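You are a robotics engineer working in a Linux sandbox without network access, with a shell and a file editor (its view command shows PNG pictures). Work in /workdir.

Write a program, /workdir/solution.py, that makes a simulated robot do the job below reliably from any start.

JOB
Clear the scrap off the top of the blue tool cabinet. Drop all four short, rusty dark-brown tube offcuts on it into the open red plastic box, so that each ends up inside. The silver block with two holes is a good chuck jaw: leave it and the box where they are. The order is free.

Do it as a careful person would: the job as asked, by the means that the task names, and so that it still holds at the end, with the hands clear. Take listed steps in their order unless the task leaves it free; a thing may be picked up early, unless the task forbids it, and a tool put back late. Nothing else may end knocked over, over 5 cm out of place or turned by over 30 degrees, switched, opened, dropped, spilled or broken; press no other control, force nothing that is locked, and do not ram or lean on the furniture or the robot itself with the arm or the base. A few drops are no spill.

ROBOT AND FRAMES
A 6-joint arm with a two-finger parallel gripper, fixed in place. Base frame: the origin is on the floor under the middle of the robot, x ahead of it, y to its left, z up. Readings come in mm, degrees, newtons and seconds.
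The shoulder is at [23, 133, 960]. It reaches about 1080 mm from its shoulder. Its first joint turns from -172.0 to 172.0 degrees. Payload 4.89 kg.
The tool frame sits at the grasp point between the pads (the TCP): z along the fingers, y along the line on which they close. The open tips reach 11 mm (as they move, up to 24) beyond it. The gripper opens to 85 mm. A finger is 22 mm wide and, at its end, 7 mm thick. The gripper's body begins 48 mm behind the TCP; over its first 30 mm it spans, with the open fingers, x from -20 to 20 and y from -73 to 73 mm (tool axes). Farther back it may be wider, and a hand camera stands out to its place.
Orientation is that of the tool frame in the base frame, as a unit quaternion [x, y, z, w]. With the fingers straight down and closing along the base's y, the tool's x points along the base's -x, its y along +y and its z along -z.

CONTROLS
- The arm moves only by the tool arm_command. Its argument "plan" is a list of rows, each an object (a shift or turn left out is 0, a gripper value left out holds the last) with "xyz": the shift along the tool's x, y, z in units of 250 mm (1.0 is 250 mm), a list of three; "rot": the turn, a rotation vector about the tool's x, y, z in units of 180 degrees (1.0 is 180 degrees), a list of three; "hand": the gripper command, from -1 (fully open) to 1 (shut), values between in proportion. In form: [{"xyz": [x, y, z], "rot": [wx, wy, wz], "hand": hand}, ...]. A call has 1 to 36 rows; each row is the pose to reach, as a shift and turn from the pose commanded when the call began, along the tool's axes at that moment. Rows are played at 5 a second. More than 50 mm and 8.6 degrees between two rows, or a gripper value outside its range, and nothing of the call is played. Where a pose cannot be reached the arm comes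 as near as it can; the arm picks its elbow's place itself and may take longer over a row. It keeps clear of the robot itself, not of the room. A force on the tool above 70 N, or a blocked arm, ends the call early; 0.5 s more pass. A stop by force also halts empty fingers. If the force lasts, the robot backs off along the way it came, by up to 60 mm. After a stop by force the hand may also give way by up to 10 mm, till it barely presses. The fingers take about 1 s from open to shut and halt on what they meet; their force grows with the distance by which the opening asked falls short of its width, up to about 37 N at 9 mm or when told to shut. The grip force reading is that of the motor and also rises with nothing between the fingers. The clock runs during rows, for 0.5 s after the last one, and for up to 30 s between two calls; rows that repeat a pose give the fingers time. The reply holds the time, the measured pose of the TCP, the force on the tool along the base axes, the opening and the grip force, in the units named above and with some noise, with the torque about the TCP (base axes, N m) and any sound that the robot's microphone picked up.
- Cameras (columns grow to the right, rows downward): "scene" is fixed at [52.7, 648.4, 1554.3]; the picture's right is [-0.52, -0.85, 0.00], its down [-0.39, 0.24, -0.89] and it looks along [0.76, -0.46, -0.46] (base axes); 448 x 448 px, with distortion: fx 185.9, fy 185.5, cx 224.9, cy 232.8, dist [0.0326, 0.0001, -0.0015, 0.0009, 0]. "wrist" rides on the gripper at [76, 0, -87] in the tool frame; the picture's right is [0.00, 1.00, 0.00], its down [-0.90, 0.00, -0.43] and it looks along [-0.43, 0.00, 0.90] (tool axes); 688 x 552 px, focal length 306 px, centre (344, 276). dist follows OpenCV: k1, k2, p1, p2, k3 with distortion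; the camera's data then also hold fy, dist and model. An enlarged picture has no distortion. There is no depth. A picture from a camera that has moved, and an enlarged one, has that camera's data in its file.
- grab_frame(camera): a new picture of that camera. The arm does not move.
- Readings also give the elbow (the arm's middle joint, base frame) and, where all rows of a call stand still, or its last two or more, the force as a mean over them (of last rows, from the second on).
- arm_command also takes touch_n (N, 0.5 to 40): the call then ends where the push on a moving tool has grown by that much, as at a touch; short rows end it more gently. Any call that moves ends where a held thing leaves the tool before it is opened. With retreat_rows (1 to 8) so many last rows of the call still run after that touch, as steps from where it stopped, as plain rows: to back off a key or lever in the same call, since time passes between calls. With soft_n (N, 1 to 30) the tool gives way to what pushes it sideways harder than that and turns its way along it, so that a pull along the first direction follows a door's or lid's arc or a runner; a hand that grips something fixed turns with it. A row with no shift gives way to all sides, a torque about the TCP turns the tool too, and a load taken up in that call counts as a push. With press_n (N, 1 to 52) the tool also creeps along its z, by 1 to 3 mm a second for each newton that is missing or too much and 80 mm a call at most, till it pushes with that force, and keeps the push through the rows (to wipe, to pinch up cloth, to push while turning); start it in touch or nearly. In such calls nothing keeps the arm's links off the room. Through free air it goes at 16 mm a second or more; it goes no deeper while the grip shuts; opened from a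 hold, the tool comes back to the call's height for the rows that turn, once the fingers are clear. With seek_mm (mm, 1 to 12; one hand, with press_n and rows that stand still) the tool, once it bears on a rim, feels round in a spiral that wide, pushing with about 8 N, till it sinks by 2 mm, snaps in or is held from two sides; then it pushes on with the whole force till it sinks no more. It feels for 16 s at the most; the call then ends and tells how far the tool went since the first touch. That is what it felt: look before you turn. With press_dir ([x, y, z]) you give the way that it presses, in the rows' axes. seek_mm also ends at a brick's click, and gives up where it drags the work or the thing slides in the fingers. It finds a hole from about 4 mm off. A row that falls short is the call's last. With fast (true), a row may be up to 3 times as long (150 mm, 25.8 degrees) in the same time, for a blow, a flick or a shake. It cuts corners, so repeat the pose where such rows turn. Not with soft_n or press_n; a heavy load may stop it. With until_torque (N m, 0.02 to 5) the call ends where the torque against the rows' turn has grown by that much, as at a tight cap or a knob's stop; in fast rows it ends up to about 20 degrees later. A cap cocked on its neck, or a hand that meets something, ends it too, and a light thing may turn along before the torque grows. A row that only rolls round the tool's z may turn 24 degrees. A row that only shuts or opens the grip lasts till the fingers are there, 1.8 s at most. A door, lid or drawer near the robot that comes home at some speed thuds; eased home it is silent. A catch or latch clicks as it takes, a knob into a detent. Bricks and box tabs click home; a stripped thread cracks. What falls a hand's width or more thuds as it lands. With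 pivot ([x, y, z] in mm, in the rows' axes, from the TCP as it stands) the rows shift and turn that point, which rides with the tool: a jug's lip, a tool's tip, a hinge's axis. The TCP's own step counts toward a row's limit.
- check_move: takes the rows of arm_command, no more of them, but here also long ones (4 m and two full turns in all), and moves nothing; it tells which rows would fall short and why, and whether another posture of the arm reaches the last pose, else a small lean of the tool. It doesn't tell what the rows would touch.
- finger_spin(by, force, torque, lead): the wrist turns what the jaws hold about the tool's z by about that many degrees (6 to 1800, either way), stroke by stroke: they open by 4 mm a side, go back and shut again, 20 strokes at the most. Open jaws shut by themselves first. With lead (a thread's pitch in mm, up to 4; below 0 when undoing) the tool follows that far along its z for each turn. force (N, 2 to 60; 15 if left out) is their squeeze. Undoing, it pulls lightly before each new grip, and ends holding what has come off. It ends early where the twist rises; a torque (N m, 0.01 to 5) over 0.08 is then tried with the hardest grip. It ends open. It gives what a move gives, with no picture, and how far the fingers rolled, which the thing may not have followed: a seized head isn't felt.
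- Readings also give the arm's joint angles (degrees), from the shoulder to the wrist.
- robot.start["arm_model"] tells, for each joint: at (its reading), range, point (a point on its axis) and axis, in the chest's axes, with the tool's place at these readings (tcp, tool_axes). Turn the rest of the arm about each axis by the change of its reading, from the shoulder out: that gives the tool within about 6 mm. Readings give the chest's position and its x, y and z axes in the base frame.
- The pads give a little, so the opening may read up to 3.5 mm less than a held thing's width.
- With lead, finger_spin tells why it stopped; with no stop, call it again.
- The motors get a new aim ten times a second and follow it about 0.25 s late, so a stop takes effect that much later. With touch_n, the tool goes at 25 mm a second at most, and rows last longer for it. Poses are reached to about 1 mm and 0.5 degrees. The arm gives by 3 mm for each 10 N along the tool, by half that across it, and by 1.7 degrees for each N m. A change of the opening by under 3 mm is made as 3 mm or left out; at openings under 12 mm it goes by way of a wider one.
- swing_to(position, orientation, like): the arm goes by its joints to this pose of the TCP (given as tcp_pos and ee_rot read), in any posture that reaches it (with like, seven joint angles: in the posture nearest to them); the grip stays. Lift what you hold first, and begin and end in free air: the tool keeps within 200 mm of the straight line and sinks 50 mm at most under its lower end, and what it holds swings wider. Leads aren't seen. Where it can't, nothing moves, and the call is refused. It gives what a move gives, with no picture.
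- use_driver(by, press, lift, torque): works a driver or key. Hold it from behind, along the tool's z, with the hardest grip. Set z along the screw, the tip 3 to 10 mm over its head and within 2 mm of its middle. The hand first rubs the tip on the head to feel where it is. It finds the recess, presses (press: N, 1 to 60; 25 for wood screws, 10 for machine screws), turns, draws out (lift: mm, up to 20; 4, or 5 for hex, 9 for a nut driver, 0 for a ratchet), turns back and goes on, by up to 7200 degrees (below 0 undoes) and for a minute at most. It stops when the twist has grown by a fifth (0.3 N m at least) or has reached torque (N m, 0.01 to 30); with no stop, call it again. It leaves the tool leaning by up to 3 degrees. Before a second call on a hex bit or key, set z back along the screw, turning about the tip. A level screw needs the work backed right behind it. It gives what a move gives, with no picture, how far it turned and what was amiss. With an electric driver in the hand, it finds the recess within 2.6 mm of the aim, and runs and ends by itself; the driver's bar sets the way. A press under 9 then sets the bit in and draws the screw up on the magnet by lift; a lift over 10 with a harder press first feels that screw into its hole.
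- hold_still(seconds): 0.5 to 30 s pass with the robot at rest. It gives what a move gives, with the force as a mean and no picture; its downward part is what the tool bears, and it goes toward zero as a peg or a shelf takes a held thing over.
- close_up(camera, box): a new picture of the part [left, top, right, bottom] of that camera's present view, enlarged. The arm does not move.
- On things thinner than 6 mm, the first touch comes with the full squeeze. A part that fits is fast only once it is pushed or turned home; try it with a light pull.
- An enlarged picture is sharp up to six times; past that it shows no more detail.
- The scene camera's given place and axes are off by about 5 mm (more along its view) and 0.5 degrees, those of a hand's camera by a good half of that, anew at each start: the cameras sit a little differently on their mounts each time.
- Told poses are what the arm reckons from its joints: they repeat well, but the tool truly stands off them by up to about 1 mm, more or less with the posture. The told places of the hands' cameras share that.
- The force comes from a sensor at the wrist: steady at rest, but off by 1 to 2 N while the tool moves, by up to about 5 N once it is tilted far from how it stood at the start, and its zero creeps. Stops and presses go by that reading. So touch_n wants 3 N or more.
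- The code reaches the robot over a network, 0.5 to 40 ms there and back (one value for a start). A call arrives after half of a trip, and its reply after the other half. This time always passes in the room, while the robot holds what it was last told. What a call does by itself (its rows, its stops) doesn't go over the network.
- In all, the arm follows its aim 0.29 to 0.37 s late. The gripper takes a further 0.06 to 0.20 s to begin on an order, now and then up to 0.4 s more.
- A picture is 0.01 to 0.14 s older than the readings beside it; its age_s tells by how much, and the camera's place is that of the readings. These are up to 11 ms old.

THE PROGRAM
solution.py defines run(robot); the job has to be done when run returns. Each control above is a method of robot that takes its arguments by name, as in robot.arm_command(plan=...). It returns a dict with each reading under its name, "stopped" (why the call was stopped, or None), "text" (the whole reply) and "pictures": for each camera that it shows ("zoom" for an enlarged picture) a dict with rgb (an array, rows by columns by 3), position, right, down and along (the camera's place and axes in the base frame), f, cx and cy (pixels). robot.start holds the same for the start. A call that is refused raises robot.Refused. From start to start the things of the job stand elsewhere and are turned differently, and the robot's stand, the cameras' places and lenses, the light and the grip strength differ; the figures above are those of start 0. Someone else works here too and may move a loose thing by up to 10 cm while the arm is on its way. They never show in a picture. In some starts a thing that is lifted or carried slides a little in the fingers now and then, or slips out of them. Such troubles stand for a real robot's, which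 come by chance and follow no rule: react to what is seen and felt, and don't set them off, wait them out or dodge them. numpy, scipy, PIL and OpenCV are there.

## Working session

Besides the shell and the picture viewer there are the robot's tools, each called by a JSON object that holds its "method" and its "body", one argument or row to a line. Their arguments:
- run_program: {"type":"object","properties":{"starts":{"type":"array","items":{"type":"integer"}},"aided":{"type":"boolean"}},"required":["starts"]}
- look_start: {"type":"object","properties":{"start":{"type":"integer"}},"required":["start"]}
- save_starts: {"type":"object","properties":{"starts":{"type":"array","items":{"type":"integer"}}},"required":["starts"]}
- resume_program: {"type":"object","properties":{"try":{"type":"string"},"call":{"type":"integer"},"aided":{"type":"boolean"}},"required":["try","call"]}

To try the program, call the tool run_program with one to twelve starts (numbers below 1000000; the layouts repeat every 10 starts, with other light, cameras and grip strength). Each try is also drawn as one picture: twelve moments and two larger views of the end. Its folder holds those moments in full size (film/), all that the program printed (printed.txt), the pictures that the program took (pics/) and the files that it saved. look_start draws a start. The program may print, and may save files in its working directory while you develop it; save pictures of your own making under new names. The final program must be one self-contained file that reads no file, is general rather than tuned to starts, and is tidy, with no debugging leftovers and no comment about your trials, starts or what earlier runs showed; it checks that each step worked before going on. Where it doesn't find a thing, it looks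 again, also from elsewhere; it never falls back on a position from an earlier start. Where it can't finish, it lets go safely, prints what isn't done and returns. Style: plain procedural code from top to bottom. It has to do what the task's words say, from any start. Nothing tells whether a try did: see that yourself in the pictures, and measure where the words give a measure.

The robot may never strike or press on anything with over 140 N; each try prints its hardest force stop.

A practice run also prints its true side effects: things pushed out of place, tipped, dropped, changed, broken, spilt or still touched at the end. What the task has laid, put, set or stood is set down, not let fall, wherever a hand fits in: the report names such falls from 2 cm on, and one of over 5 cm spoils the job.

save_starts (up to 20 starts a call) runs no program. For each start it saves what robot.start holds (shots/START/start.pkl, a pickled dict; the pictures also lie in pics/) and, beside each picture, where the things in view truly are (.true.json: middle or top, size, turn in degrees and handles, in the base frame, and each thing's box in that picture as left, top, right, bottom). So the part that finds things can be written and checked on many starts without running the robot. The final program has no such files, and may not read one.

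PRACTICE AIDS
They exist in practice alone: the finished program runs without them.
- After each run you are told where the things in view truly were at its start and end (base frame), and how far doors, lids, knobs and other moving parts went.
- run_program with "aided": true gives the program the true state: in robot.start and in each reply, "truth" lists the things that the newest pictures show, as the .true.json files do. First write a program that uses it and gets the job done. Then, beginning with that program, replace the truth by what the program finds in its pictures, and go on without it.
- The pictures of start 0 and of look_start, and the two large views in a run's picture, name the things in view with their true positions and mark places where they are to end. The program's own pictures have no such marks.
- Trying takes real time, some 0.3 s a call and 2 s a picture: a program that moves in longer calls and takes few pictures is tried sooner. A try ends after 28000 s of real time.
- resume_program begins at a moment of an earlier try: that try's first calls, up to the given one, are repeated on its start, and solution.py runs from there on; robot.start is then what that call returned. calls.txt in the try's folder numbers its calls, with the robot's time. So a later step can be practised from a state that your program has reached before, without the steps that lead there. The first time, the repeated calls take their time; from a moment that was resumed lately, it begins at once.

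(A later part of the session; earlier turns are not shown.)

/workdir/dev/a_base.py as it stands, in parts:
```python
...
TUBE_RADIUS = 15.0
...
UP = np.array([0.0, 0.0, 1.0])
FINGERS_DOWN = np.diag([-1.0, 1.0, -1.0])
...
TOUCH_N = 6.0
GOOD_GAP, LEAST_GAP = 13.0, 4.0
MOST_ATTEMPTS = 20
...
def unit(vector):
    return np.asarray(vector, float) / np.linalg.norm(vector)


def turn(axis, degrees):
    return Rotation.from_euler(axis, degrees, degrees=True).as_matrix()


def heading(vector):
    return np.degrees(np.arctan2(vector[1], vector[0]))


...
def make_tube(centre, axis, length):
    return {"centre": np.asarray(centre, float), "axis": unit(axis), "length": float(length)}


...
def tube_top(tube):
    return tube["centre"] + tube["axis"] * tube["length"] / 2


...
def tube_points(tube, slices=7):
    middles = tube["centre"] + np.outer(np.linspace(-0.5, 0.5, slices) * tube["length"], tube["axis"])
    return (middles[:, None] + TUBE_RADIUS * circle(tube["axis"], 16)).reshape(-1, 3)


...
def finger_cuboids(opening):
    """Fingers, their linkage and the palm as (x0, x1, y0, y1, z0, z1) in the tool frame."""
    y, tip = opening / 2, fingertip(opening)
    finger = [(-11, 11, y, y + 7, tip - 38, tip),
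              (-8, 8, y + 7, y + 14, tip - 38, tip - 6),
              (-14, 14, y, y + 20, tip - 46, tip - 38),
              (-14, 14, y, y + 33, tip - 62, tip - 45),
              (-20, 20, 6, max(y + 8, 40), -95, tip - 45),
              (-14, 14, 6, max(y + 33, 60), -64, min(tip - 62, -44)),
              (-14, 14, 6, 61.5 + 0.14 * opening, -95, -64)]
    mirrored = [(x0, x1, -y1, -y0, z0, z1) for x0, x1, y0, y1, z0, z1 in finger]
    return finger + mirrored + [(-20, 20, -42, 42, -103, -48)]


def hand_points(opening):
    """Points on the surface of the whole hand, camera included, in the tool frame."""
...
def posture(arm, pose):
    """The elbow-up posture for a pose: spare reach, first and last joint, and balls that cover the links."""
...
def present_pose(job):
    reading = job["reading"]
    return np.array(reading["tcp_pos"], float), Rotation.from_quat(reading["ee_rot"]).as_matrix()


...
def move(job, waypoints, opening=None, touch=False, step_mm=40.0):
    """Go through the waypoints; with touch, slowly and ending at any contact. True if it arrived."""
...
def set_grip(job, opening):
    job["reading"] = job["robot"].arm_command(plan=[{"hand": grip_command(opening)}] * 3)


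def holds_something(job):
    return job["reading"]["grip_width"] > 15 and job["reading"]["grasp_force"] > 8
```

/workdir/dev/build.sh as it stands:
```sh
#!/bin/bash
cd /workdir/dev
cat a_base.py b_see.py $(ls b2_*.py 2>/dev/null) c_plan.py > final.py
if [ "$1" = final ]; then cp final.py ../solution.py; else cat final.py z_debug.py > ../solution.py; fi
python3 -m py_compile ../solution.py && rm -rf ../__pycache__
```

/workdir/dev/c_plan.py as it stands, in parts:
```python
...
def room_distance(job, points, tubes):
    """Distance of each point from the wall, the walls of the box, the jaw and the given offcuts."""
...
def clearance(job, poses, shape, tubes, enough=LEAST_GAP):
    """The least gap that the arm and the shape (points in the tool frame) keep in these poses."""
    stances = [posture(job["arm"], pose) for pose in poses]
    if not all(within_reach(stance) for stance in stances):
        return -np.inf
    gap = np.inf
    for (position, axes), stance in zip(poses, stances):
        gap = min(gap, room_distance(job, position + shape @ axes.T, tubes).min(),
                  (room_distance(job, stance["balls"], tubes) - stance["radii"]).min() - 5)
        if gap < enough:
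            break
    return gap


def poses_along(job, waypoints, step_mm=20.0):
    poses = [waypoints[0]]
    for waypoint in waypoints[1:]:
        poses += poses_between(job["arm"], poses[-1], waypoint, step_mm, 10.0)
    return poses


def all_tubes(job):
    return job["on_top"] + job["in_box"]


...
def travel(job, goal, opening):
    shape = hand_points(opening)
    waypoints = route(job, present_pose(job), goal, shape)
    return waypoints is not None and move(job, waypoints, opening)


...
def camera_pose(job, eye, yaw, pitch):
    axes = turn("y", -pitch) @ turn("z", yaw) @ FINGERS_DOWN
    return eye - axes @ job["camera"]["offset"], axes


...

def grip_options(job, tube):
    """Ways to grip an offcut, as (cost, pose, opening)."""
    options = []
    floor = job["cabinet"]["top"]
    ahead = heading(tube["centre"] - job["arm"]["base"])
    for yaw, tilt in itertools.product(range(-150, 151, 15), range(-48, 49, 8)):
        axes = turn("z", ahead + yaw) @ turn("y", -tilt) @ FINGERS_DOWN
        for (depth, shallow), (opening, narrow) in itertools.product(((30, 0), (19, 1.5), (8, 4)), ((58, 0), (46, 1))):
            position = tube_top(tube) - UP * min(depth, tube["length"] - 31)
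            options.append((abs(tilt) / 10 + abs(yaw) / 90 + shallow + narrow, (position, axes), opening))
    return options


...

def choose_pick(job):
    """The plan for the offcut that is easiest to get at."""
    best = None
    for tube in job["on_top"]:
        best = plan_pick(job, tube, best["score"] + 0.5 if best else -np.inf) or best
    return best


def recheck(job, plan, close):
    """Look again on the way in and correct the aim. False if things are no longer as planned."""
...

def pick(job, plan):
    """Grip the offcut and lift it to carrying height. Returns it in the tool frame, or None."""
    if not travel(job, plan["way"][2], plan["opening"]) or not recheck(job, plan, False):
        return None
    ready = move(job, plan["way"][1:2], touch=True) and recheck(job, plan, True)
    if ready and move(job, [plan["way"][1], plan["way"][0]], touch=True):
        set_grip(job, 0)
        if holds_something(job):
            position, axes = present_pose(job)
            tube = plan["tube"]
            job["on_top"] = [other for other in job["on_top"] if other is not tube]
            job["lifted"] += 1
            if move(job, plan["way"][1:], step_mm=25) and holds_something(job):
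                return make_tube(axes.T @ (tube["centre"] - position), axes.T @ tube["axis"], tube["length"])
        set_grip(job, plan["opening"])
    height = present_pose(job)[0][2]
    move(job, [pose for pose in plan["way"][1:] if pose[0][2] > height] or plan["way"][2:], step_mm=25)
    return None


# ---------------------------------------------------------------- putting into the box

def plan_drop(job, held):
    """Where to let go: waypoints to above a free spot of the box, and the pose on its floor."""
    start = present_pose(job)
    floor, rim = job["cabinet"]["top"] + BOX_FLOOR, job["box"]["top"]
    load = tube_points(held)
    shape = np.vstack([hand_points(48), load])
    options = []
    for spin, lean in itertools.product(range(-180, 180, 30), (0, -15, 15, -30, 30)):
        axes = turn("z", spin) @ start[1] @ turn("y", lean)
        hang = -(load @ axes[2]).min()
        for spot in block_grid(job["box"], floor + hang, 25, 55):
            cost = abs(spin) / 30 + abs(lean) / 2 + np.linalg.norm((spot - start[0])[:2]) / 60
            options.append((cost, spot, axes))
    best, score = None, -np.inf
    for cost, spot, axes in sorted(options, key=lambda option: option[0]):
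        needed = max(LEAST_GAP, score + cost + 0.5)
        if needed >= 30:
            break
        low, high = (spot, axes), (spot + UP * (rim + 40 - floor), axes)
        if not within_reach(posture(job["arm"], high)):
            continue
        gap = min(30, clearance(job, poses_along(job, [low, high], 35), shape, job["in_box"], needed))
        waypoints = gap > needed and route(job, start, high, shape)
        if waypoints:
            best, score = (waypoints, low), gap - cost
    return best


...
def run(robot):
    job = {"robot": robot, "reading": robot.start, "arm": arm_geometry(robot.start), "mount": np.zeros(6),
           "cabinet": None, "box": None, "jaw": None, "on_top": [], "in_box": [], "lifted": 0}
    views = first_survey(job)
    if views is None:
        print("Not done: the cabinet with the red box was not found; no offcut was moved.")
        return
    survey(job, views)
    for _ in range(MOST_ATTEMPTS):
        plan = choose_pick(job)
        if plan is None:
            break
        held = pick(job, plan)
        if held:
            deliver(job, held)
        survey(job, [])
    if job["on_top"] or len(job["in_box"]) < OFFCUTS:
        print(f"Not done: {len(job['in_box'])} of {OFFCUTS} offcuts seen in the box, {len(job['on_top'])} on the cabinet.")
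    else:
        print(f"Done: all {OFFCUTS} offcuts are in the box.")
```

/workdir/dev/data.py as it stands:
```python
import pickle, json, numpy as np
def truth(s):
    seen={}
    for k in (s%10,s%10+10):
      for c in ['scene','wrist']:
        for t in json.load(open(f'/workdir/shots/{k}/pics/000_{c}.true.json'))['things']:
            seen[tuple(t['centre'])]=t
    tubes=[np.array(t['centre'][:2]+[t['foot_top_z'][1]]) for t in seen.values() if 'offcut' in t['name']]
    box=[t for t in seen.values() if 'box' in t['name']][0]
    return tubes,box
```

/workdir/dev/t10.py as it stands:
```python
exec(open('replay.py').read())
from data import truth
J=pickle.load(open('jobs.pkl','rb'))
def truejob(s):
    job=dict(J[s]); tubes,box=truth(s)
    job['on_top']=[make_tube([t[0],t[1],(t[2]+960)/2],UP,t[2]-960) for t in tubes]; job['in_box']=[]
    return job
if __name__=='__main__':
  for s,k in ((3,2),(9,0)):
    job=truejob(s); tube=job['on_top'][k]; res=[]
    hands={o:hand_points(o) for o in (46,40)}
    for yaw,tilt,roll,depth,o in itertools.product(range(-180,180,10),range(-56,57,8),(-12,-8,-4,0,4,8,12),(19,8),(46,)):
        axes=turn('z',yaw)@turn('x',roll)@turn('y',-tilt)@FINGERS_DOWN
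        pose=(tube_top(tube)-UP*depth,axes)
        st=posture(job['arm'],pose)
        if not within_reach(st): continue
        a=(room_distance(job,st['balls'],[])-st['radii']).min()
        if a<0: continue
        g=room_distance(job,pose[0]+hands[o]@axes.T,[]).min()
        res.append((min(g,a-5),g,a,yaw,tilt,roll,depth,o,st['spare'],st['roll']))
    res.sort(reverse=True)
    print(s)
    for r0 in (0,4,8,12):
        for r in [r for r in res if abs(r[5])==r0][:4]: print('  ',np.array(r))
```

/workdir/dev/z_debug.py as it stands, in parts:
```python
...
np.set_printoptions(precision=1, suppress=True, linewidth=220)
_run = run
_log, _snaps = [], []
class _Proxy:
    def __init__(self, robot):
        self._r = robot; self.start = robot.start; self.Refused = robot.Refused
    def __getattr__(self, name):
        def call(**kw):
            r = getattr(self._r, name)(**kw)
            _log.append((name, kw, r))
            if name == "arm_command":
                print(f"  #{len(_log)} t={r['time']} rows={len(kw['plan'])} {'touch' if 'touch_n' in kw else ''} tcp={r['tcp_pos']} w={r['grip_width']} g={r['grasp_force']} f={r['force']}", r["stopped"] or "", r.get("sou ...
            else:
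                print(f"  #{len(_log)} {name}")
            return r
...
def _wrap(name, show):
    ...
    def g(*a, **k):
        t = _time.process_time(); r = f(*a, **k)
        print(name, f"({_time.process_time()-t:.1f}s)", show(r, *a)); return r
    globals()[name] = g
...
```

```bash
cd /workdir/dev; python3 - <<'E'
s=open('c_plan.py').read()
def rep(a,b,new):
    global s
    i=s.index(a); j=s.index(b,i); s=s[:i]+new+s[j:]
rep('def grip_options(','def choose_pick','''def tool_axes(yaw, tilt, roll=0.0):
    """Fingers down, then tilted about the line on which they close, rolled about the other level line, and yawed."""
    return turn("z", yaw) @ turn("x", roll) @ turn("y", -tilt) @ FINGERS_DOWN


def standing_grips(job, tube):
    ahead = heading(tube["centre"] - job["arm"]["base"])
    for yaw, tilt, roll in itertools.product(range(-150, 151, 10), range(-48, 49, 8), (0, -6, 6, -12, 12)):
        axes = tool_axes(ahead + yaw, tilt, roll)
        for depth, shallow in ((30, 0), (19, 1.5), (8, 4)):
            position = tube_top(tube) - UP * min(depth, tube["length"] - 31)
            for opening, narrow in ((58, 0), (46, 1)):
                yield abs(tilt) / 10 + abs(yaw) / 90 + abs(roll) / 3 + shallow + narrow, (position, axes), opening


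def grip_options(job, tube):
    """Ways to grip an offcut as (cost, pose, opening), cheapest first; those like a failed one cost more."""
    failed = [axes for centre, axes in job["failed"] if np.linalg.norm(centre - tube["centre"]) < 12]
    return sorted([(cost + 4 * sum(np.sum(axes * pose[1]) > 2.9 for axes in failed), pose, opening)
                   for cost, pose, opening in standing_grips(job, tube)], key=lambda option: option[0])


def ways_out(job, tube, grip):
    """Paths from the grip to just above the offcut and on to where it hangs higher than the box."""
    position, axes = grip
    rise = tube_points(tube)[:, 2].max() + 34 - position[2]
    climb = job["box"]["top"] + 40 - job["cabinet"]["top"] - rise
    inward = np.append(unit(job["cabinet"]["centre"] - position[:2]), 0)
    homeward = np.append(unit(job["arm"]["base"][:2] - position[:2]), 0)
    backward = axes[:, 2] / axes[2, 2]
    for first, second, lean in ((UP, UP + 0.2 * inward, 0), (UP, UP, 0), (UP, backward, 0), (UP, UP + 0.6 * homeward, 0),
                                (backward, backward, 0), (UP, UP, 12), (UP, UP + 0.15 * homeward, 22)):
        above = position + rise * first
        leaning = Rotation.from_rotvec(lean * np.cross(UP, homeward), degrees=True).as_matrix() @ axes
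        yield [grip, (above, axes), (above + climb * second, leaning)]


def plan_pick(job, tube, to_beat):
    """The grip and way out with the widest gap for their cost, if that beats the given score."""
    others = [other for other in all_tubes(job) if other is not tube]
    hands, shut, best = {}, hand_points(2 * TUBE_RADIUS), None
    for cost, grip, opening in grip_options(job, tube):
        needed = max(LEAST_GAP, to_beat + cost)
        if needed >= GOOD_GAP:
            break
        if opening not in hands:
            hands[opening] = hand_points(opening)
        widest = min(GOOD_GAP, clearance(job, [grip], hands[opening], others + [tube], needed))
        if widest <= needed:
            continue
        loaded = np.vstack([shut, (tube_points(tube) - grip[0]) @ grip[1]])
        for way in ways_out(job, tube, grip):
            poses = poses_along(job, way)
            gap = min(widest, clearance(job, poses, hands[opening], others + [tube], needed))
            if gap > needed:
                gap = min(gap, clearance(job, poses, loaded, others, needed))
            if gap > needed:
                needed, to_beat = gap + 0.5, gap - cost + 0.2
                best = {"score": gap - cost, "gap": gap, "tube": tube, "opening": opening, "way": way}
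            if needed >= widest:
                break
    return best


''')
s=s.replace('''    axes = turn("y", -pitch) @ turn("z", yaw) @ FINGERS_DOWN
''','''    axes = turn("y", -pitch) @ turn("z", yaw) @ FINGERS_DOWN
''')
s=s.replace('"lifted": 0}','"lifted": 0, "failed": []}')
open('c_plan.py','w').write(s)
E
./build.sh; cat > t11.py <<'E'
__name__='x'
exec(open('t10.py').read())
print(len(hand_points(46)))
for s in range(10):
    job=truejob(s); job['failed']=[]; print(s)
    while job['on_top']:
        t=time.time(); p=choose_pick(job)
        if not p: print('   NO PLAN',[t['centre'] for t in job['on_top']],time.time()-t); break
        T=tube_top(p['tube']); A=p['way'][0][1]
        if p['score']<9: print(f"    {time.time()-t:.1f}s",T,f"score {p['score']:.1f} gap {p['gap']:.1f} open {p['opening']}",A[:,2].round(2).tolist(),'yaw',round(heading(A[:,1])-90),'roll',round(np.degrees(np.arcsin(A[2,1]))),'depth',round(T[2]-p['way'][0][0][2]),p['way'][2][0],p['way'][2][1][:,2].round(2).tolist())
        job['on_top']=[t for t in job['on_top'] if t is not p['tube']]
E
python3 t11.py
```

```text
2184
0
    1.7s [ 743.    9. 1010.] score 7.2 gap 13.0 open 58 [0.0, -0.14, -0.99] yaw -89 roll 0 depth 8 [ 746.4  -24.6 1213. ] [0.0, -0.14, -0.99]
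1
    2.4s [ 563.   45. 1018.] score 8.8 gap 13.0 open 58 [0.0, 0.0, -1.0] yaw 25 roll 0 depth 8 [ 590.1   24.8 1221. ] [0.0, 0.0, -1.0]
    0.9s [ 939.  205. 1050.] score 7.4 gap 13.0 open 58 [0.27, 0.06, -0.96] yaw 13 roll 0 depth 8 [ 840.2  182.  1253. ] [0.27, 0.06, -0.96]
2
    2.5s [ 597.   88. 1018.] score 8.2 gap 13.0 open 58 [0.0, 0.0, -1.0] yaw 79 roll 0 depth 8 [ 605.6   55.4 1220.7] [0.0, 0.0, -1.0]
    1.3s [ 834.  -46. 1050.] score 8.2 gap 13.0 open 58 [0.14, -0.01, -0.99] yaw -3 roll 0 depth 8 [ 805.2  -63.5 1252.7] [0.14, -0.01, -0.99]
3
    2.0s [ 579.  103. 1018.] score 8.7 gap 12.7 open 58 [0.0, 0.0, -1.0] yaw 11 roll 0 depth 8 [ 598.7   75.6 1220.8] [0.0, 0.0, -1.0]
    1.9s [ 959.   27. 1050.] score 5.4 gap 11.9 open 58 [0.4, 0.08, -0.91] yaw 12 roll 0 depth 8 [ 885.4   11.7 1252.8] [0.4, 0.08, -0.91]
4
    8.1s [ 753.  -43. 1010.] score 5.7 gap 13.0 open 58 [0.05, -0.4, -0.91] yaw -84 roll 0 depth 8 [ 753.   -43.  1213.4] [0.05, -0.4, -0.91]
    6.0s [ 553.  -51. 1018.] score 3.5 gap 10.8 open 58 [0.03, -0.41, -0.91] yaw -86 roll 0 depth 8 [ 553.   -51.  1221.4] [0.03, -0.41, -0.91]
5
    1.0s [ 621.   50. 1034.] score 8.7 gap 13.0 open 58 [0.0, 0.0, -1.0] yaw 35 roll 0 depth 8 [ 637.6   21.  1235.1] [0.0, 0.0, -1.0]
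6
    2.6s [ 546. -105. 1018.] score 8.1 gap 13.0 open 58 [0.14, -0.01, -0.99] yaw -2 roll 0 depth 8 [ 578.6 -113.8 1220.9] [0.14, -0.01, -0.99]
    3.5s [ 690.   -4. 1050.] score 5.7 gap 13.0 open 58 [0.07, -0.4, -0.91] yaw -80 roll 0 depth 8 [ 690.    -4.  1252.9] [0.07, -0.4, -0.91]
7
    1.6s [ 801.  -66. 1050.] score 7.6 gap 13.0 open 58 [0.08, -0.11, -0.99] yaw -55 roll 0 depth 8 [ 790.9  -98.4 1253.6] [0.08, -0.11, -0.99]
8
    6.6s [ 625.   74. 1018.] score 8.7 gap 13.0 open 58 [0.0, 0.0, -1.0] yaw 37 roll 0 depth 8 [ 634.8   41.8 1220.1] [0.0, 0.0, -1.0]
    4.0s [ 891.  -27. 1050.] score 8.2 gap 13.0 open 58 [0.14, -0.0, -0.99] yaw -2 roll 0 depth 8 [ 790.2  -23.7 1252.1] [0.14, -0.0, -0.99]
    2.4s [ 780.  -88. 1010.] score 6.8 gap 13.0 open 58 [0.15, -0.23, -0.96] yaw -57 roll 0 depth 8 [ 780.   -88.  1212.1] [0.15, -0.23, -0.96]
9
    7.7s [ 707.    6. 1018.] score 7.2 gap 12.9 open 58 [0.03, -0.14, -0.99] yaw -79 roll 0 depth 8 [ 707.2  -27.3 1218.7] [0.03, -0.14, -0.99]
    4.8s [ 885. -228. 1010.] score 2.7 gap 4.7 open 58 [0.16, -0.23, -0.96] yaw -55 roll 0 depth 19 [ 856.5 -215.4 1199.7] [0.16, -0.23, -0.96]
```

```bash
cd /workdir/dev; python3 - <<'E'
s=open('a_base.py').read()
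s=s.replace('''              (-20, 20, 6, max(y + 8, 40), -95, tip - 45),
''','''              (-20, 20, y, y + 16, tip - 62, tip - 45),
              (-20, 20, 6, max(y + 16, 40), -95, min(tip - 62, -44)),
''')
s=s.replace('''    return Rotation.from_euler(axis, degrees, degrees=True).as_matrix()''','''    return cv2.Rodrigues(np.radians(degrees) * np.eye(3)["xyz".index(axis)])[0]''')
s=s.replace("GOOD_GAP, LEAST_GAP = 13.0, 4.0","GOOD_GAP, LEAST_GAP = 13.0, 2.0")
open('a_base.py','w').write(s)
s=open('c_plan.py').read()
s=s.replace('''        needed = max(LEAST_GAP, to_beat + cost)
''','''        discount = np.exp(-cost / GOOD_GAP)
        needed = max(LEAST_GAP, 1.03 * to_beat / discount)
''')
s=s.replace('''                needed, to_beat = gap + 0.5, gap - cost + 0.2
                best = {"score": gap - cost,''','''                needed, to_beat = gap + 0.3, gap * discount
                best = {"score": to_beat,''')
s=s.replace('''best["score"] + 0.5 if best else -np.inf''','''best["score"] if best else 0.0''')
s=s.replace('''    stances = [posture(job["arm"], pose) for pose in poses]
    if not all''','''    gap = min(room_distance(job, position + shape[::23] @ axes.T, tubes).min() for position, axes in poses[::3])
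    if gap < enough:
        return gap
    stances = [posture(job["arm"], pose) for pose in poses]
    if not all''')
s=s.replace('''        return -np.inf
    gap = np.inf
''','''        return -np.inf
''')
open('c_plan.py','w').write(s)
E
./build.sh; sed -i "s/p\['score'\]<9/p['score']<9.5/" t11.py; time python3 t11.py
```

```text
2212
0
1
2
3
    0.3s [ 959.   27. 1050.] score 9.0 gap 10.9 open 58 [0.4, 0.08, -0.91] yaw 12 roll 0 depth 30 [ 895.    13.7 1230.8] [0.4, 0.08, -0.91]
4
    0.5s [ 553.  -51. 1018.] score 8.4 gap 10.8 open 58 [0.03, -0.41, -0.91] yaw -86 roll 0 depth 27 [ 553.   -51.  1202.4] [0.03, -0.41, -0.91]
5
6
    0.5s [ 690.   -4. 1050.] score 9.0 gap 13.0 open 58 [0.07, -0.4, -0.91] yaw -80 roll 0 depth 19 [ 690.    -4.  1241.9] [0.07, -0.4, -0.91]
7
8
9
    1.7s [ 885. -228. 1010.] score 5.8 gap 7.7 open 46 [0.16, 0.22, -0.96] yaw -125 roll 0 depth 19 [ 885.  -228.  1199.7] [0.35, 0.17, -0.92]
real	0m29.064s
user	0m28.885s
sys	0m0.155s
```

```bash
cd /workdir/dev; python3 - <<'E'
s=open('c_plan.py').read()
def rep(a,b,new):
    global s
    i=s.index(a); j=s.index(b,i); s=s[:i]+new+s[j:]
rep('def pick(job','# ---------------------------------------------------------------- putting','''def pick(job, plan):
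    """Grip the offcut and lift it to carrying height. Returns it in the tool frame, or None."""
    tube = plan["tube"]
    if not travel(job, plan["way"][2], plan["opening"]) or not recheck(job, plan, False):
        job["failed"].append((tube["centre"], plan["way"][0][1]))
        return None
    ready = move(job, plan["way"][1:2], touch=True) and recheck(job, plan, True)
    if ready and move(job, [plan["way"][1], plan["way"][0]], touch=True):
        set_grip(job, 0)
        if holds_something(job):
            position, axes = present_pose(job)
            job["on_top"] = [other for other in job["on_top"] if other is not tube]
            job["lifted"] += 1
            if move(job, plan["way"][1:], step_mm=25) and holds_something(job):
                held = make_tube(axes.T @ (tube["centre"] - position), axes.T @ tube["axis"], tube["length"])
                return dict(held, tilt=heading([-axes[2, 2], -axes[2, 0]]))
        set_grip(job, plan["opening"])
    job["failed"].append((tube["centre"], plan["way"][0][1]))
    height = present_pose(job)[0][2]
    move(job, [pose for pose in plan["way"][1:] if pose[0][2] > height] or plan["way"][2:], step_mm=25)
    return None


''')
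s=s.replace('''        axes = turn("z", spin) @ start[1] @ turn("y", lean)
''','''        axes = tool_axes(heading(start[1][:, 1]) - 90 + spin, held["tilt"] + lean)
''')
s=s.replace("if needed >= 30:","if needed >= 24:").replace("gap = min(30, clearance","gap = min(24, clearance")
open('c_plan.py','w').write(s)
s=open('z_debug.py').read()
s=s.replace('''_run = run
''','''_run = run
_f = open("log.txt", "w")
def _p(*a): print(*a, file=_f, flush=True)
''')
s=s.replace('''                print(f"  #{len(_log)} t=''','''                if r["stopped"] and not ("touch_n" in kw and "as much as was asked" in r["stopped"] and r["grasp_force"] > 8): print(f"#{len(_log)} t={r['time']} {r['tcp_pos']} w={r['grip_width']} f={r['force']}", r["stopped"][:110], r.get("sound", ""))
                _p(f"  #{len(_log)} t=''')
s=s.replace('''print(f"  #{len(_log)} {name}")''','''_p(f"  #{len(_log)} {name}")''')
s=s.replace('''        print(name, f"({_time''','''        if name == "recheck" and not r: print(f"#{len(_log)} recheck False", a[2])
        _p(name, f"({_time''')
open('z_debug.py','w').write(s)
E
./build.sh
```

```text
(no output)
```

{"method": "run_program", "body": {
  "starts": [1,2,3,4,6,7,8,9]
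}}

```text
start 1: the program ran to its end; ended at 232 s after 85 calls; force stops 0; side effects: none; picture: runs/008_start1/film.png
truly, at the start (base frame, mm): rusty offcut middle [864.0, 208.0, 985.0], turned -98.0 degrees; scrap box middle [814.0, -230.0, 1045.0], turned 0.0 degrees; rusty offcut middle [563.0, 45.0, 989.0], turned -176.0 degrees; rusty offcut middle [939.0, 205.0, 1005.0], turned -158.0 degrees; rusty offcut middle [569.0, 128.0, 997.0], turned -8.0 degrees
truly, at the end (base frame, mm): rusty offcut middle [803.0, -272.0, 989.0], turned 174.0 degrees; scrap box middle [814.0, -230.0, 1045.0], turned 0.0 degrees; rusty offcut middle [802.0, -139.0, 993.0], turned -176.0 degrees; rusty offcut middle [858.0, -168.0, 1009.0], turned 172.0 degrees; rusty offcut middle [773.0, -193.0, 1001.0], turned 22.0 degrees; soft chuck jaw middle [804.0, 90.0, 980.0], turned 0.0 degrees
truly, parts that move: top tool cabinet drawer slides from 0 (shut) to 375 (open) mm: 0 at the start, 0 to 0 on the way, 0 at the end; second tool cabinet drawer slides from 0 (shut) to 375 (open) mm: 0 at the start, 0 to 0 on the way, 0 at the end; third tool cabinet drawer slides from 0 (shut) to 375 (open) mm: 0 at the start, 0 to 0 on the way, 0 at the end; fourth tool cabinet drawer slides from 0 (shut) to 375 (open) mm: 0 at the start, 0 to 0 on the way, 0 at the end
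#42 recheck False True
#81 recheck False False
Done: all 4 offcuts are in the box.

start 2: the program ran to its end; ended at 210 s after 79 calls; force stops 0; side effects: none; picture: runs/008_start2/film.png
truly, at the start (base frame, mm): rusty offcut middle [750.0, 137.0, 985.0], turned 172.0 degrees; scrap box middle [625.0, -280.0, 1045.0], turned 0.0 degrees; rusty offcut middle [597.0, 88.0, 989.0], turned 22.0 degrees; rusty offcut middle [834.0, -46.0, 1005.0], turned -90.0 degrees; rusty offcut middle [577.0, 159.0, 997.0], turned 73.0 degrees
truly, at the end (base frame, mm): rusty offcut middle [666.0, -188.0, 989.0], turned 172.0 degrees; scrap box middle [625.0, -280.0, 1045.0], turned 0.0 degrees; rusty offcut middle [612.0, -265.0, 993.0], turned 22.0 degrees; rusty offcut middle [693.0, -269.0, 1009.0], turned -90.0 degrees; rusty offcut middle [585.0, -189.0, 1001.0], turned 73.0 degrees; soft chuck jaw middle [615.0, 40.0, 980.0], turned 0.0 degrees
truly, parts that move: top tool cabinet drawer slides from 0 (shut) to 375 (open) mm: 0 at the start, 0 to 0 on the way, 0 at the end; second tool cabinet drawer slides from 0 (shut) to 375 (open) mm: 0 at the start, 0 to 0 on the way, 0 at the end; third tool cabinet drawer slides from 0 (shut) to 375 (open) mm: 0 at the start, 0 to 0 on the way, 0 at the end; fourth tool cabinet drawer slides from 0 (shut) to 375 (open) mm: 0 at the start, 0 to 0 on the way, 0 at the end
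#58 recheck False True
Done: all 4 offcuts are in the box.

start 3: the program ran to its end; ended at 316 s after 120 calls; force stops 0; side effects: none; picture: runs/008_start3/film.png
truly, at the start (base frame, mm): rusty offcut middle [719.0, 156.0, 985.0], turned 99.0 degrees; scrap box middle [760.0, -241.0, 1045.0], turned 0.0 degrees; rusty offcut middle [579.0, 103.0, 989.0], turned -89.0 degrees; rusty offcut middle [959.0, 27.0, 1005.0], turned -81.0 degrees; rusty offcut middle [634.0, 65.0, 997.0], turned -8.0 degrees
truly, at the end (base frame, mm): scrap box middle [760.0, -241.0, 1045.0], turned 0.0 degrees; rusty offcut middle [598.0, 33.0, 975.0], turned 26.0 degrees; rusty offcut middle [828.0, -148.0, 1009.0], turned -56.0 degrees; rusty offcut middle [746.0, -147.0, 1001.0], turned -8.0 degrees; soft chuck jaw middle [750.0, 79.0, 980.0], turned 0.0 degrees
truly, parts that move: top tool cabinet drawer slides from 0 (shut) to 375 (open) mm: 0 at the start, 0 to 0 on the way, 0 at the end; second tool cabinet drawer slides from 0 (shut) to 375 (open) mm: 0 at the start, 0 to 0 on the way, 0 at the end; third tool cabinet drawer slides from 0 (shut) to 375 (open) mm: 0 at the start, 0 to 0 on the way, 0 at the end; fourth tool cabinet drawer slides from 0 (shut) to 375 (open) mm: 0 at the start, 0 to 0 on the way, 0 at the end
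#29 t=76.5 [593.9, 79.2, 1202.5] w=0.0 f=[0.6, -0.2, 0.7] stopped in row 10: the held thing left the tool; the commanded pose is now the measured one 
#78 t=205.4 [934.2, 22.3, 1135.0] w=0.0 f=[0.5, -0.8, 0.0] stopped in row 6: the held thing left the tool; the commanded pose is now the measured one 
Not done: 3 of 4 offcuts seen in the box, 0 on the cabinet.

start 4: the program ran to its end; ended at 262 s after 100 calls; force stops 0; side effects: none; picture: runs/008_start4/film.png
truly, at the start (base frame, mm): rusty offcut middle [753.0, -43.0, 985.0], turned -91.0 degrees; scrap box middle [632.0, -282.0, 1045.0], turned 180.0 degrees; rusty offcut middle [553.0, -51.0, 989.0], turned 175.0 degrees; rusty offcut middle [811.0, -11.0, 1005.0], turned -161.0 degrees; rusty offcut middle [509.0, 18.0, 997.0], turned -110.0 degrees
truly, at the end (base frame, mm): rusty offcut middle [626.0, -384.0, 989.0], turned -156.0 degrees; scrap box middle [632.0, -282.0, 1045.0], turned -180.0 degrees; rusty offcut middle [536.0, -352.0, 993.0], turned 85.0 degrees; rusty offcut middle [673.0, -273.0, 1009.0], turned -161.0 degrees; rusty offcut middle [620.0, -192.0, 1001.0], turned -110.0 degrees; soft chuck jaw middle [586.0, 40.0, 980.0], turned 0.0 degrees
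truly, parts that move: top tool cabinet drawer slides from 0 (shut) to 375 (open) mm: 0 at the start, 0 to 0 on the way, 0 at the end; second tool cabinet drawer slides from 0 (shut) to 375 (open) mm: 0 at the start, 0 to 0 on the way, 0 at the end; third tool cabinet drawer slides from 0 (shut) to 375 (open) mm: 0 at the start, 0 to 0 on the way, 0 at the end; fourth tool cabinet drawer slides from 0 (shut) to 375 (open) mm: 0 at the start, 0 to 0 on the way, 0 at the end
#26 recheck False True
#35 recheck False True
#79 recheck False True
Done: all 4 offcuts are in the box.

start 6: the program ran to its end; ended at 220 s after 88 calls; force stops 0; side effects: none; picture: runs/008_start6/film.png
truly, at the start (base frame, mm): rusty offcut middle [797.0, 150.0, 985.0], turned 16.0 degrees; scrap box middle [753.0, -241.0, 1045.0], turned -180.0 degrees; rusty offcut middle [546.0, -105.0, 989.0], turned 45.0 degrees; rusty offcut middle [690.0, -4.0, 1005.0], turned -175.0 degrees; rusty offcut middle [526.0, -17.0, 997.0], turned 31.0 degrees
truly, at the end (base frame, mm): rusty offcut middle [792.0, -200.0, 989.0], turned 16.0 degrees; scrap box middle [753.0, -241.0, 1045.0], turned -180.0 degrees; rusty offcut middle [765.0, -249.0, 993.0], turned 105.0 degrees; rusty offcut middle [711.0, -306.0, 1009.0], turned -176.0 degrees; rusty offcut middle [740.0, -150.0, 1001.0], turned 31.0 degrees; soft chuck jaw middle [728.0, 40.0, 980.0], turned 0.0 degrees; top tool cabinet drawer middle [611.0, -150.0, 872.0], slid to 0.0 (shut 0.0, open 375.0)
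truly, parts that move: top tool cabinet drawer slides from 0 (shut) to 375 (open) mm: 0 at the start, 0 to 0 on the way, 0 at the end; second tool cabinet drawer slides from 0 (shut) to 375 (open) mm: 0 at the start, 0 to 0 on the way, 0 at the end; third tool cabinet drawer slides from 0 (shut) to 375 (open) mm: 0 at the start, 0 to 0 on the way, 0 at the end; fourth tool cabinet drawer slides from 0 (shut) to 375 (open) mm: 0 at the start, 0 to 0 on the way, 0 at the end
#26 recheck False True
#51 recheck False True
Done: all 4 offcuts are in the box.

start 7: the program ran to its end; ended at 196 s after 70 calls; force stops 0; side effects: none; picture: runs/008_start7/film.png
truly, at the start (base frame, mm): rusty offcut middle [714.0, -19.0, 985.0], turned 45.0 degrees; scrap box middle [826.0, -330.0, 1045.0], turned 0.0 degrees; rusty offcut middle [563.0, -283.0, 989.0], turned 144.0 degrees; rusty offcut middle [801.0, -66.0, 1005.0], turned -156.0 degrees; rusty offcut middle [589.0, 8.0, 997.0], turned 166.0 degrees
truly, at the end (base frame, mm): rusty offcut middle [758.0, -288.0, 989.0], turned -105.0 degrees; scrap box middle [826.0, -330.0, 1045.0], turned 0.0 degrees; rusty offcut middle [787.0, -212.0, 993.0], turned -96.0 degrees; rusty offcut middle [818.0, -383.0, 1009.0], turned -156.0 degrees; rusty offcut middle [848.0, -268.0, 1001.0], turned 136.0 degrees; soft chuck jaw middle [816.0, -10.0, 980.0], turned 0.0 degrees
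truly, parts that move: top tool cabinet drawer slides from 0 (shut) to 375 (open) mm: 0 at the start, 0 to 0 on the way, 0 at the end; second tool cabinet drawer slides from 0 (shut) to 375 (open) mm: 0 at the start, 0 to 0 on the way, 0 at the end; third tool cabinet drawer slides from 0 (shut) to 375 (open) mm: 0 at the start, 0 to 0 on the way, 0 at the end; fourth tool cabinet drawer slides from 0 (shut) to 375 (open) mm: 0 at the start, 0 to 0 on the way, 0 at the end
Done: all 4 offcuts are in the box.

start 8: the program ran to its end; ended at 248 s after 106 calls; force stops 0; side effects: none; picture: runs/008_start8/film.png
truly, at the start (base frame, mm): rusty offcut middle [780.0, -88.0, 985.0], turned -26.0 degrees; scrap box middle [705.0, -293.0, 1045.0], turned -87.0 degrees; rusty offcut middle [625.0, 74.0, 989.0], turned -156.0 degrees; rusty offcut middle [891.0, -27.0, 1005.0], turned -49.0 degrees; rusty offcut middle [626.0, -2.0, 997.0], turned -63.0 degrees
truly, at the end (base frame, mm): rusty offcut middle [773.0, -330.0, 989.0], turned -26.0 degrees; scrap box middle [705.0, -293.0, 1045.0], turned -87.0 degrees; rusty offcut middle [743.0, -250.0, 993.0], turned -156.0 degrees; rusty offcut middle [823.0, -247.0, 1009.0], turned -20.0 degrees; rusty offcut middle [664.0, -256.0, 1001.0], turned -63.0 degrees; soft chuck jaw middle [735.0, -10.0, 980.0], turned 0.0 degrees; top tool cabinet drawer middle [611.0, -200.0, 872.0], slid to 0.0 (shut 0.0, open 375.0)
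truly, parts that move: top tool cabinet drawer slides from 0 (shut) to 375 (open) mm: 0 at the start, 0 to 0 on the way, 0 at the end; second tool cabinet drawer slides from 0 (shut) to 375 (open) mm: 0 at the start, 0 to 0 on the way, 0 at the end; third tool cabinet drawer slides from 0 (shut) to 375 (open) mm: 0 at the start, 0 to 0 on the way, 0 at the end; fourth tool cabinet drawer slides from 0 (shut) to 375 (open) mm: 0 at the start, 0 to 0 on the way, 0 at the end
#42 recheck False True
#51 recheck False True
#76 recheck False True
#85 recheck False True
Done: all 4 offcuts are in the box.

start 9: the program ran to its end; ended at 273 s after 97 calls; force stops 0; side effects: none; picture: runs/008_start9/film.png
truly, at the start (base frame, mm): rusty offcut middle [885.0, -228.0, 985.0], turned -98.0 degrees; scrap box middle [650.0, -256.0, 1045.0], turned -177.0 degrees; rusty offcut middle [707.0, 6.0, 989.0], turned -58.0 degrees; rusty offcut middle [664.0, 129.0, 1005.0], turned -20.0 degrees; rusty offcut middle [549.0, 141.0, 997.0], turned 94.0 degrees
truly, at the end (base frame, mm): rusty offcut middle [606.0, -244.0, 989.0], turned -98.0 degrees; scrap box middle [650.0, -256.0, 1045.0], turned -177.0 degrees; rusty offcut middle [694.0, -317.0, 993.0], turned -46.0 degrees; rusty offcut middle [687.0, -214.0, 1009.0], turned -21.0 degrees; rusty offcut middle [630.0, -163.0, 1001.0], turned 94.0 degrees; soft chuck jaw middle [700.0, 74.0, 980.0], turned 0.0 degrees
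truly, parts that move: top tool cabinet drawer slides from 0 (shut) to 375 (open) mm: 0 at the start, 0 to 0 on the way, 0 at the end; second tool cabinet drawer slides from 0 (shut) to 375 (open) mm: 0 at the start, 0 to 0 on the way, 0 at the end; third tool cabinet drawer slides from 0 (shut) to 375 (open) mm: 0 at the start, 0 to 0 on the way, 0 at the end; fourth tool cabinet drawer slides from 0 (shut) to 375 (open) mm: 0 at the start, 0 to 0 on the way, 0 at the end
#42 recheck False True
#51 recheck False True
#76 recheck False True
Done: all 4 offcuts are in the box.
```

```bash
cd /workdir; ls runs | tail -12; grep -v "grab_frame" runs/008_start3/log.txt | cut -c1-230 | sed -n '18,75p'
```

```text
006_start9
007_start0
007_start2
007_start5
008_start1
008_start2
008_start3
008_start4
008_start6
008_start7
008_start8
008_start9
  #18 t=50.1 rows=8  tcp=[744.6, -147.7, 1216.7] w=47.6 g=0.0 f=[0.1, -0.8, 0.3]  
  #19 t=52.2 rows=5  tcp=[709.8, -41.7, 1306.0] w=85.3 g=0.0 f=[1.3, 0.3, 0.0]  
  #21 t=56.1 rows=14  tcp=[716.1, 23.4, 1306.1] w=85.3 g=0.1 f=[0.8, -0.9, 0.6]  
take_stock (0.8s) top S[578.7 104.1 990.7]L57 S[718.3 156.7 987.1]L50 S[ 956.7   28.3 1007.8]L92 | in S[ 745.5 -145.9 1000.2]L76 | box [ 756.6 -238.7   -0.   147.2  198.  1133.4] jaw [749.2  79.9]
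choose_pick (0.4s) S[578.7 104.1 990.7]L57 score 13.0 gap 13.0 open 58 z [0.0, 0.0, -1.0] yaw 11 [578.7 104.1 993. ] [ 596.3   79.4 1204.4]
  #23 t=61.0 rows=15  tcp=[597.4, 80.4, 1204.5] w=58.3 g=0.0 f=[0.5, -0.7, 0.6]  
recheck (0.4s) True S[578.5 103.9 990.7]L57
  #25 t=68.3 rows=5 touch tcp=[577.3, 104.0, 1053.7] w=58.3 g=0.1 f=[0.7, -1.2, 0.7]  
recheck (0.6s) True S[577.7 103.  990.7]L57
  #27 t=72.2 rows=4 touch tcp=[578.2, 103.2, 992.6] w=58.3 g=0.0 f=[-0.1, -0.6, 0.9]  
  #28 t=74.0 rows=3  tcp=[578.2, 103.2, 992.8] w=29.6 g=36.9 f=[-0.5, -0.5, 1.0]  
  #29 t=76.5 rows=11  tcp=[593.9, 79.2, 1202.5] w=0.0 g=26.0 f=[0.6, -0.2, 0.7] stopped in row 10: the held thing left the tool; the commanded pose is now the measured one 
  #30 t=78.5 rows=3  tcp=[594.0, 79.1, 1202.2] w=58.0 g=0.1 f=[0.0, -0.2, 0.4]  
  #31 t=79.5 rows=2  tcp=[595.0, 78.4, 1204.2] w=58.0 g=0.0 f=[-0.3, -0.6, 1.0]  
  #32 t=81.8 rows=6  tcp=[709.6, -42.5, 1306.2] w=84.7 g=0.1 f=[0.4, 0.0, 0.2]  
  #34 t=85.7 rows=14  tcp=[716.8, 23.7, 1306.1] w=84.7 g=0.0 f=[0.8, -1.2, 0.0]  
take_stock (0.8s) top S[718.4 157.  987. ]L50 S[ 956.6   28.7 1007.9]L92 | in S[ 745.6 -146.1 1000. ]L76 | box [ 756.2 -238.2   -0.2  147.2  198.  1133.4] jaw [749.  80.]
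  #36 t=92.9 rows=26  tcp=[633.5, -318.6, 1305.8] w=84.7 g=0.1 f=[0.4, -0.3, 0.8]  
take_stock (0.6s) top S[718.4 157.  987. ]L50 S[ 956.6   28.7 1007.9]L92 | in S[ 745.5 -145.8 1000.3]L77 | box [ 756.7 -239.     0.   147.2  198.  1133.4] jaw [749.  80.]
  #38 t=99.8 rows=26  tcp=[834.0, 23.7, 1311.0] w=84.7 g=0.0 f=[0.0, -0.7, 0.2]  
take_stock (0.7s) top S[718.6 157.3 986.7]L49 S[ 956.6   28.6 1007.8]L92 | in S[ 745.5 -145.8 1000.3]L77 | box [ 756.9 -238.9   -0.1  147.2  198.  1133.4] jaw [749.2  80.7]
  #40 t=106.6 rows=25  tcp=[751.9, -319.4, 1313.7] w=84.7 g=0.1 f=[0.2, -0.2, 0.2]  
take_stock (1.0s) top S[718.6 157.3 986.7]L49 S[ 956.6   28.6 1007.8]L92 | in S[ 745.5 -145.8 1000.3]L77 | box [ 757.3 -240.8    0.   147.2  198.  1133.4] jaw [749.2  80.7]
  #42 t=109.9 rows=6  tcp=[567.7, -389.7, 1307.9] w=84.7 g=0.0 f=[0.5, -0.5, -0.1]  
take_stock (0.9s) top S[718.6 157.3 986.7]L49 S[ 956.6   28.6 1007.8]L92 | in S[ 745.5 -145.7 1000.4]L77 | box [ 757.1 -240.8    0.   147.2  198.  1133.4] jaw [749.2  80.7]
  #44 t=114.4 rows=13  tcp=[717.9, 34.3, 1305.9] w=84.7 g=0.1 f=[0.8, -0.3, 0.2]  
take_stock (1.1s) top S[718.5 157.2 986.7]L49 S[ 956.9   28.3 1007.5]L91 | in S[ 745.5 -145.7 1000.4]L77 | box [ 757.3 -238.9   -0.1  147.2  198.  1133.4] jaw [748.7  78.9]
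choose_pick (0.3s) S[718.5 157.2 986.7]L49 score 13.0 gap 13.0 open 58 z [0.0, 0.0, -1.0] yaw 13 [718.5 157.2 993. ] [ 722.6  125.7 1204.4]
  #46 t=118.9 rows=12  tcp=[723.1, 125.7, 1205.5] w=58.0 g=0.1 f=[-0.1, -0.7, 0.2]  
recheck (0.3s) True S[718.4 157.1 986.7]L49
  #48 t=126.5 rows=6 touch tcp=[718.3, 157.3, 1045.1] w=58.0 g=0.1 f=[-0.5, -1.3, 0.7]  
recheck (0.6s) True S[718.  156.3 986.7]L49
  #50 t=130.2 rows=4 touch tcp=[718.5, 156.4, 993.2] w=58.0 g=0.0 f=[0.2, -0.5, 1.0]  
  #51 t=132.0 rows=3  tcp=[718.1, 156.5, 992.7] w=29.9 g=36.4 f=[0.1, -0.6, 0.1]  
  #52 t=134.8 rows=11  tcp=[722.3, 125.6, 1205.0] w=29.9 g=37.2 f=[1.1, -0.5, -1.3]  
plan_drop (0.3s) 1 [ 744.1 -251.9  996.7] z [0.0, 0.0, -1.0]
  #53 t=138.0 rows=12  tcp=[745.3, -252.2, 1205.9] w=29.9 g=36.7 f=[0.4, -1.2, -1.3]  
  #55 t=147.5 rows=7 touch tcp=[744.1, -251.6, 997.1] w=29.9 g=36.9 f=[-0.1, -0.4, 0.5] stopped in row 6: the force on the tool changed by as much as was asked; the commanded pose now lies on the row's line, as far along as the to
  #56 t=149.1 rows=3  tcp=[744.1, -251.6, 997.1] w=47.6 g=0.1 f=[-0.4, -0.3, 0.6]  
  #57 t=151.3 rows=8  tcp=[743.9, -252.7, 1204.0] w=47.6 g=0.1 f=[0.3, -1.0, 0.4]  
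  #58 t=153.8 rows=7  tcp=[709.3, -42.1, 1304.8] w=85.3 g=0.1 f=[0.8, -0.4, -0.6]  
  #60 t=157.7 rows=14  tcp=[717.0, 22.9, 1306.6] w=85.3 g=0.1 f=[0.3, -1.0, -0.3]  
take_stock (0.7s) top S[ 955.9   28.5 1008.2]L92 | in S[ 742.8 -249.7  988.9]L54 S[ 745.1 -145.6 1000.2]L76 | box [ 755.7 -238.1   -0.1  147.2  198.  1133.4] jaw [749.3  79.8]
  #62 t=164.6 rows=26  tcp=[633.2, -319.1, 1305.6] w=85.3 g=0.2 f=[0.4, -0.6, -0.1]  
take_stock (0.6s) top S[ 955.9   28.5 1008.2]L92 | in S[ 743.5 -250.3  988.4]L53 S[ 745.1 -145.4 1000.5]L77 | box [ 756.6 -240.4    0.2  147.2  198.  1133.4] jaw [749.3  79.8]
  #64 t=167.1 rows=4  tcp=[569.2, -389.5, 1308.0] w=85.3 g=0.0 f=[-0.3, -1.0, -0.2]  
take_stock (0.6s) top S[ 955.9   28.5 1008.2]L92 | in S[ 743.7 -250.4  988.5]L53 S[ 745.2 -145.4 1000.5]L77 | box [ 756.6 -240.7    0.1  147.2  198.  1133.4] jaw [749.3  79.8]
  #66 t=173.8 rows=26  tcp=[834.0, 23.4, 1312.4] w=85.3 g=0.1 f=[0.1, -0.7, 0.0]  
take_stock (0.8s) top S[ 957.    28.7 1007.5]L91 | in S[ 743.7 -250.4  988.5]L53 S[ 745.2 -145.4 1000.5]L77 | box [ 756.9 -239.9    0.1  147.2  198.  1133.4] jaw [749.3  80.1]
  #68 t=180.9 rows=26  tcp=[767.3, -390.2, 1322.3] w=85.3 g=0.1 f=[0.2, 0.0, 0.4]  
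take_stock (0.9s) top S[ 957.    28.7 1007.5]L91 | in S[ 743.6 -250.3  988.6]L53 S[ 745.2 -145.4 1000.5]L77 | box [ 757.2 -240.3    0.1  147.2  198.  1133.4] jaw [749.3  80.1]
  #70 t=185.3 rows=12  tcp=[715.8, 34.6, 1307.4] w=85.3 g=0.0 f=[-0.3, -1.6, 0.2]  
take_stock (1.1s) top S[ 957.2   28.5 1007.3]L91 | in S[ 743.6 -250.3  988.6]L53 S[ 745.2 -145.4 1000.5]L77 | box [ 757.3 -238.7   -0.   147.2  198.  1133.4] jaw [749.1  79.3]
choose_pick (0.4s) S[ 957.2   28.5 1007.3]L91 score 9.5 gap 13.0 open 58 z [0.4, 0.08, -0.91] yaw 12 [ 957.2   28.5 1033.6] [ 888.2   14.  1245.1]
  #72 t=189.9 rows=12  tcp=[888.0, 15.0, 1244.8] w=58.3 g=0.1 f=[-0.1, -0.6, -0.4]  
recheck (0.4s) True S[ 957.3   28.3 1007.3]L91
  #74 t=198.0 rows=6 touch tcp=[957.1, 28.2, 1085.8] w=58.3 g=0.0 f=[0.4, -1.1, 0.0]  
recheck (0.6s) True S[ 955.5   27.2 1007.3]L91
```

```bash
cd /workdir; for s in 1 2 4 6 8 9; do echo "== $s"; grep -A9 "recheck.*False" runs/008_start$s/log.txt | grep -E "False|take_stock" | cut -c1-150; done
```

```text
== 1
recheck (0.5s) False S[863.9 207.2 988.1]L54
take_stock (0.7s) top S[920.9 152.8 989.1]L56 S[ 933.9  202.6 1011.8]L102 S[ 598.4 -383.1 1003.7]L85 | in S[ 773.4 -192.6 1001.4]L81 S[ 802.8 -139.6  
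recheck (0.4s) False S[ 597.6 -393.7  997.4]L73
take_stock (0.7s) top  | in S[ 802.6 -139.6  993.4]L65 S[ 773.5 -193.  1001. ]L80 S[ 803.4 -271.9  989.8]L58 S[ 856.7 -167.1 1010.9]L100 | box [ 813.8
== 2
recheck (0.1s) False S[ 834.1  -46.5 1004.7]L87
take_stock (0.7s) top S[ 834.6  -46.5 1005.3]L89 | in S[ 585.  -189.7  999.4]L77 S[ 666.2 -189.2  987.2]L52 S[ 612.2 -265.8  991.5]L61 | box [ 624.5 -
== 4
recheck (0.1s) False S[ 810.7  -11.1 1004.9]L92
take_stock (0.8s) top S[752.6 -43.3 984.7]L51 S[ 811.   -11.3 1004.5]L91 S[552.5 -51.3 988.6]L59 | in S[ 619.6 -191.9  998.7]L79 | box [ 631.5 -286.4 
recheck (0.1s) False S[ 810.7  -10.9 1004.5]L91
take_stock (0.7s) top S[752.6 -43.2 984.7]L51 S[ 810.7  -11.2 1004.7]L91 S[552.4 -51.3 988.7]L59 | in S[ 619.6 -191.9  998.9]L80 | box [ 631.4 -285.4 
recheck (0.1s) False S[552.4 -50.8 988.9]L60
take_stock (0.8s) top S[552.7 -51.4 988.7]L59 | in S[ 619.9 -192.2  998.6]L79 S[ 673.2 -273.6 1006.4]L95 S[ 625.8 -384.8  987. ]L56 | box [ 631.9 -285
== 6
recheck (0.1s) False S[796.7 150.6 989.3]L55
take_stock (0.8s) top S[ 546.9 -103.3  991.4]L59 S[ 690.    -3.3 1007.6]L91 S[796.  148.9 988.6]L53 | in S[ 740.  -147.9 1001.7]L79 | box [ 751.2 -238
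recheck (0.1s) False S[ 546.4 -103.9  990.4]L57
take_stock (0.8s) top S[ 547.  -103.3  991.2]L58 S[ 690.5   -3.2 1007.4]L91 | in S[ 740.8 -148.6 1000.7]L77 S[ 791.2 -197.3  990.7]L57 | box [ 750.6 -
== 8
recheck (0.1s) False S[ 889.9  -27.3 1005.8]L94
take_stock (0.6s) top S[780.  -88.1 984.4]L51 S[ 889.9  -27.6 1005.4]L93 | in S[ 663.9 -256.8  997.7]L77 S[ 741.2 -248.8  992.7]L67 | box [ 703.8 -292
recheck (0.1s) False S[ 891.   -27.  1005.4]L93
take_stock (0.6s) top S[780.5 -88.  983.9]L50 S[ 890.6  -27.4 1005. ]L92 | in S[ 664.2 -257.6  996.9]L76 S[ 741.5 -249.1  992.3]L67 | box [ 704.  -292
recheck (0.1s) False S[ 889.7  -27.4 1006. ]L94
take_stock (0.6s) top S[ 891.6  -26.9 1004.3]L91 | in S[ 741.6 -249.1  992.2]L66 S[ 663.6 -256.8  997.8]L78 S[ 770.2 -326.4  990.5]L63 | box [ 703.9 -
recheck (0.1s) False S[ 889.4  -27.9 1004.3]L91
take_stock (0.6s) top S[ 890.4  -27.6 1005.1]L92 | in S[ 741.4 -249.1  992.4]L67 S[ 770.7 -327.6  989.6]L61 S[ 664.  -257.3  997.3]L77 | box [ 703.9 -
== 9
recheck (0.5s) False S[706.2   7.  992.6]L57
take_stock (0.7s) top S[ 883.9 -227.5  987.4]L47 S[782.1  40.5 992.8]L58 | in S[ 630.5 -161.6 1002.7]L77 S[ 687.1 -212.2 1010. ]L92 | box [ 647.1 -254
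recheck (0.1s) False S[782.3  40.6 992.8]L58
take_stock (0.7s) top S[ 884.  -227.6  987.1]L46 S[781.9  40.5 992.8]L58 | in S[ 630.8 -161.6 1003.1]L78 S[ 687.2 -212.  1010.5]L93 | box [ 647.6 -254
recheck (0.1s) False S[ 884.1 -227.3  987. ]L46
take_stock (0.7s) top S[ 884.  -227.8  987.1]L46 | in S[ 630.6 -161.7 1002.8]L78 S[ 687.2 -212.1 1010.5]L93 S[ 693.5 -315.5  993.9]L60 | box [ 647.4 -
```

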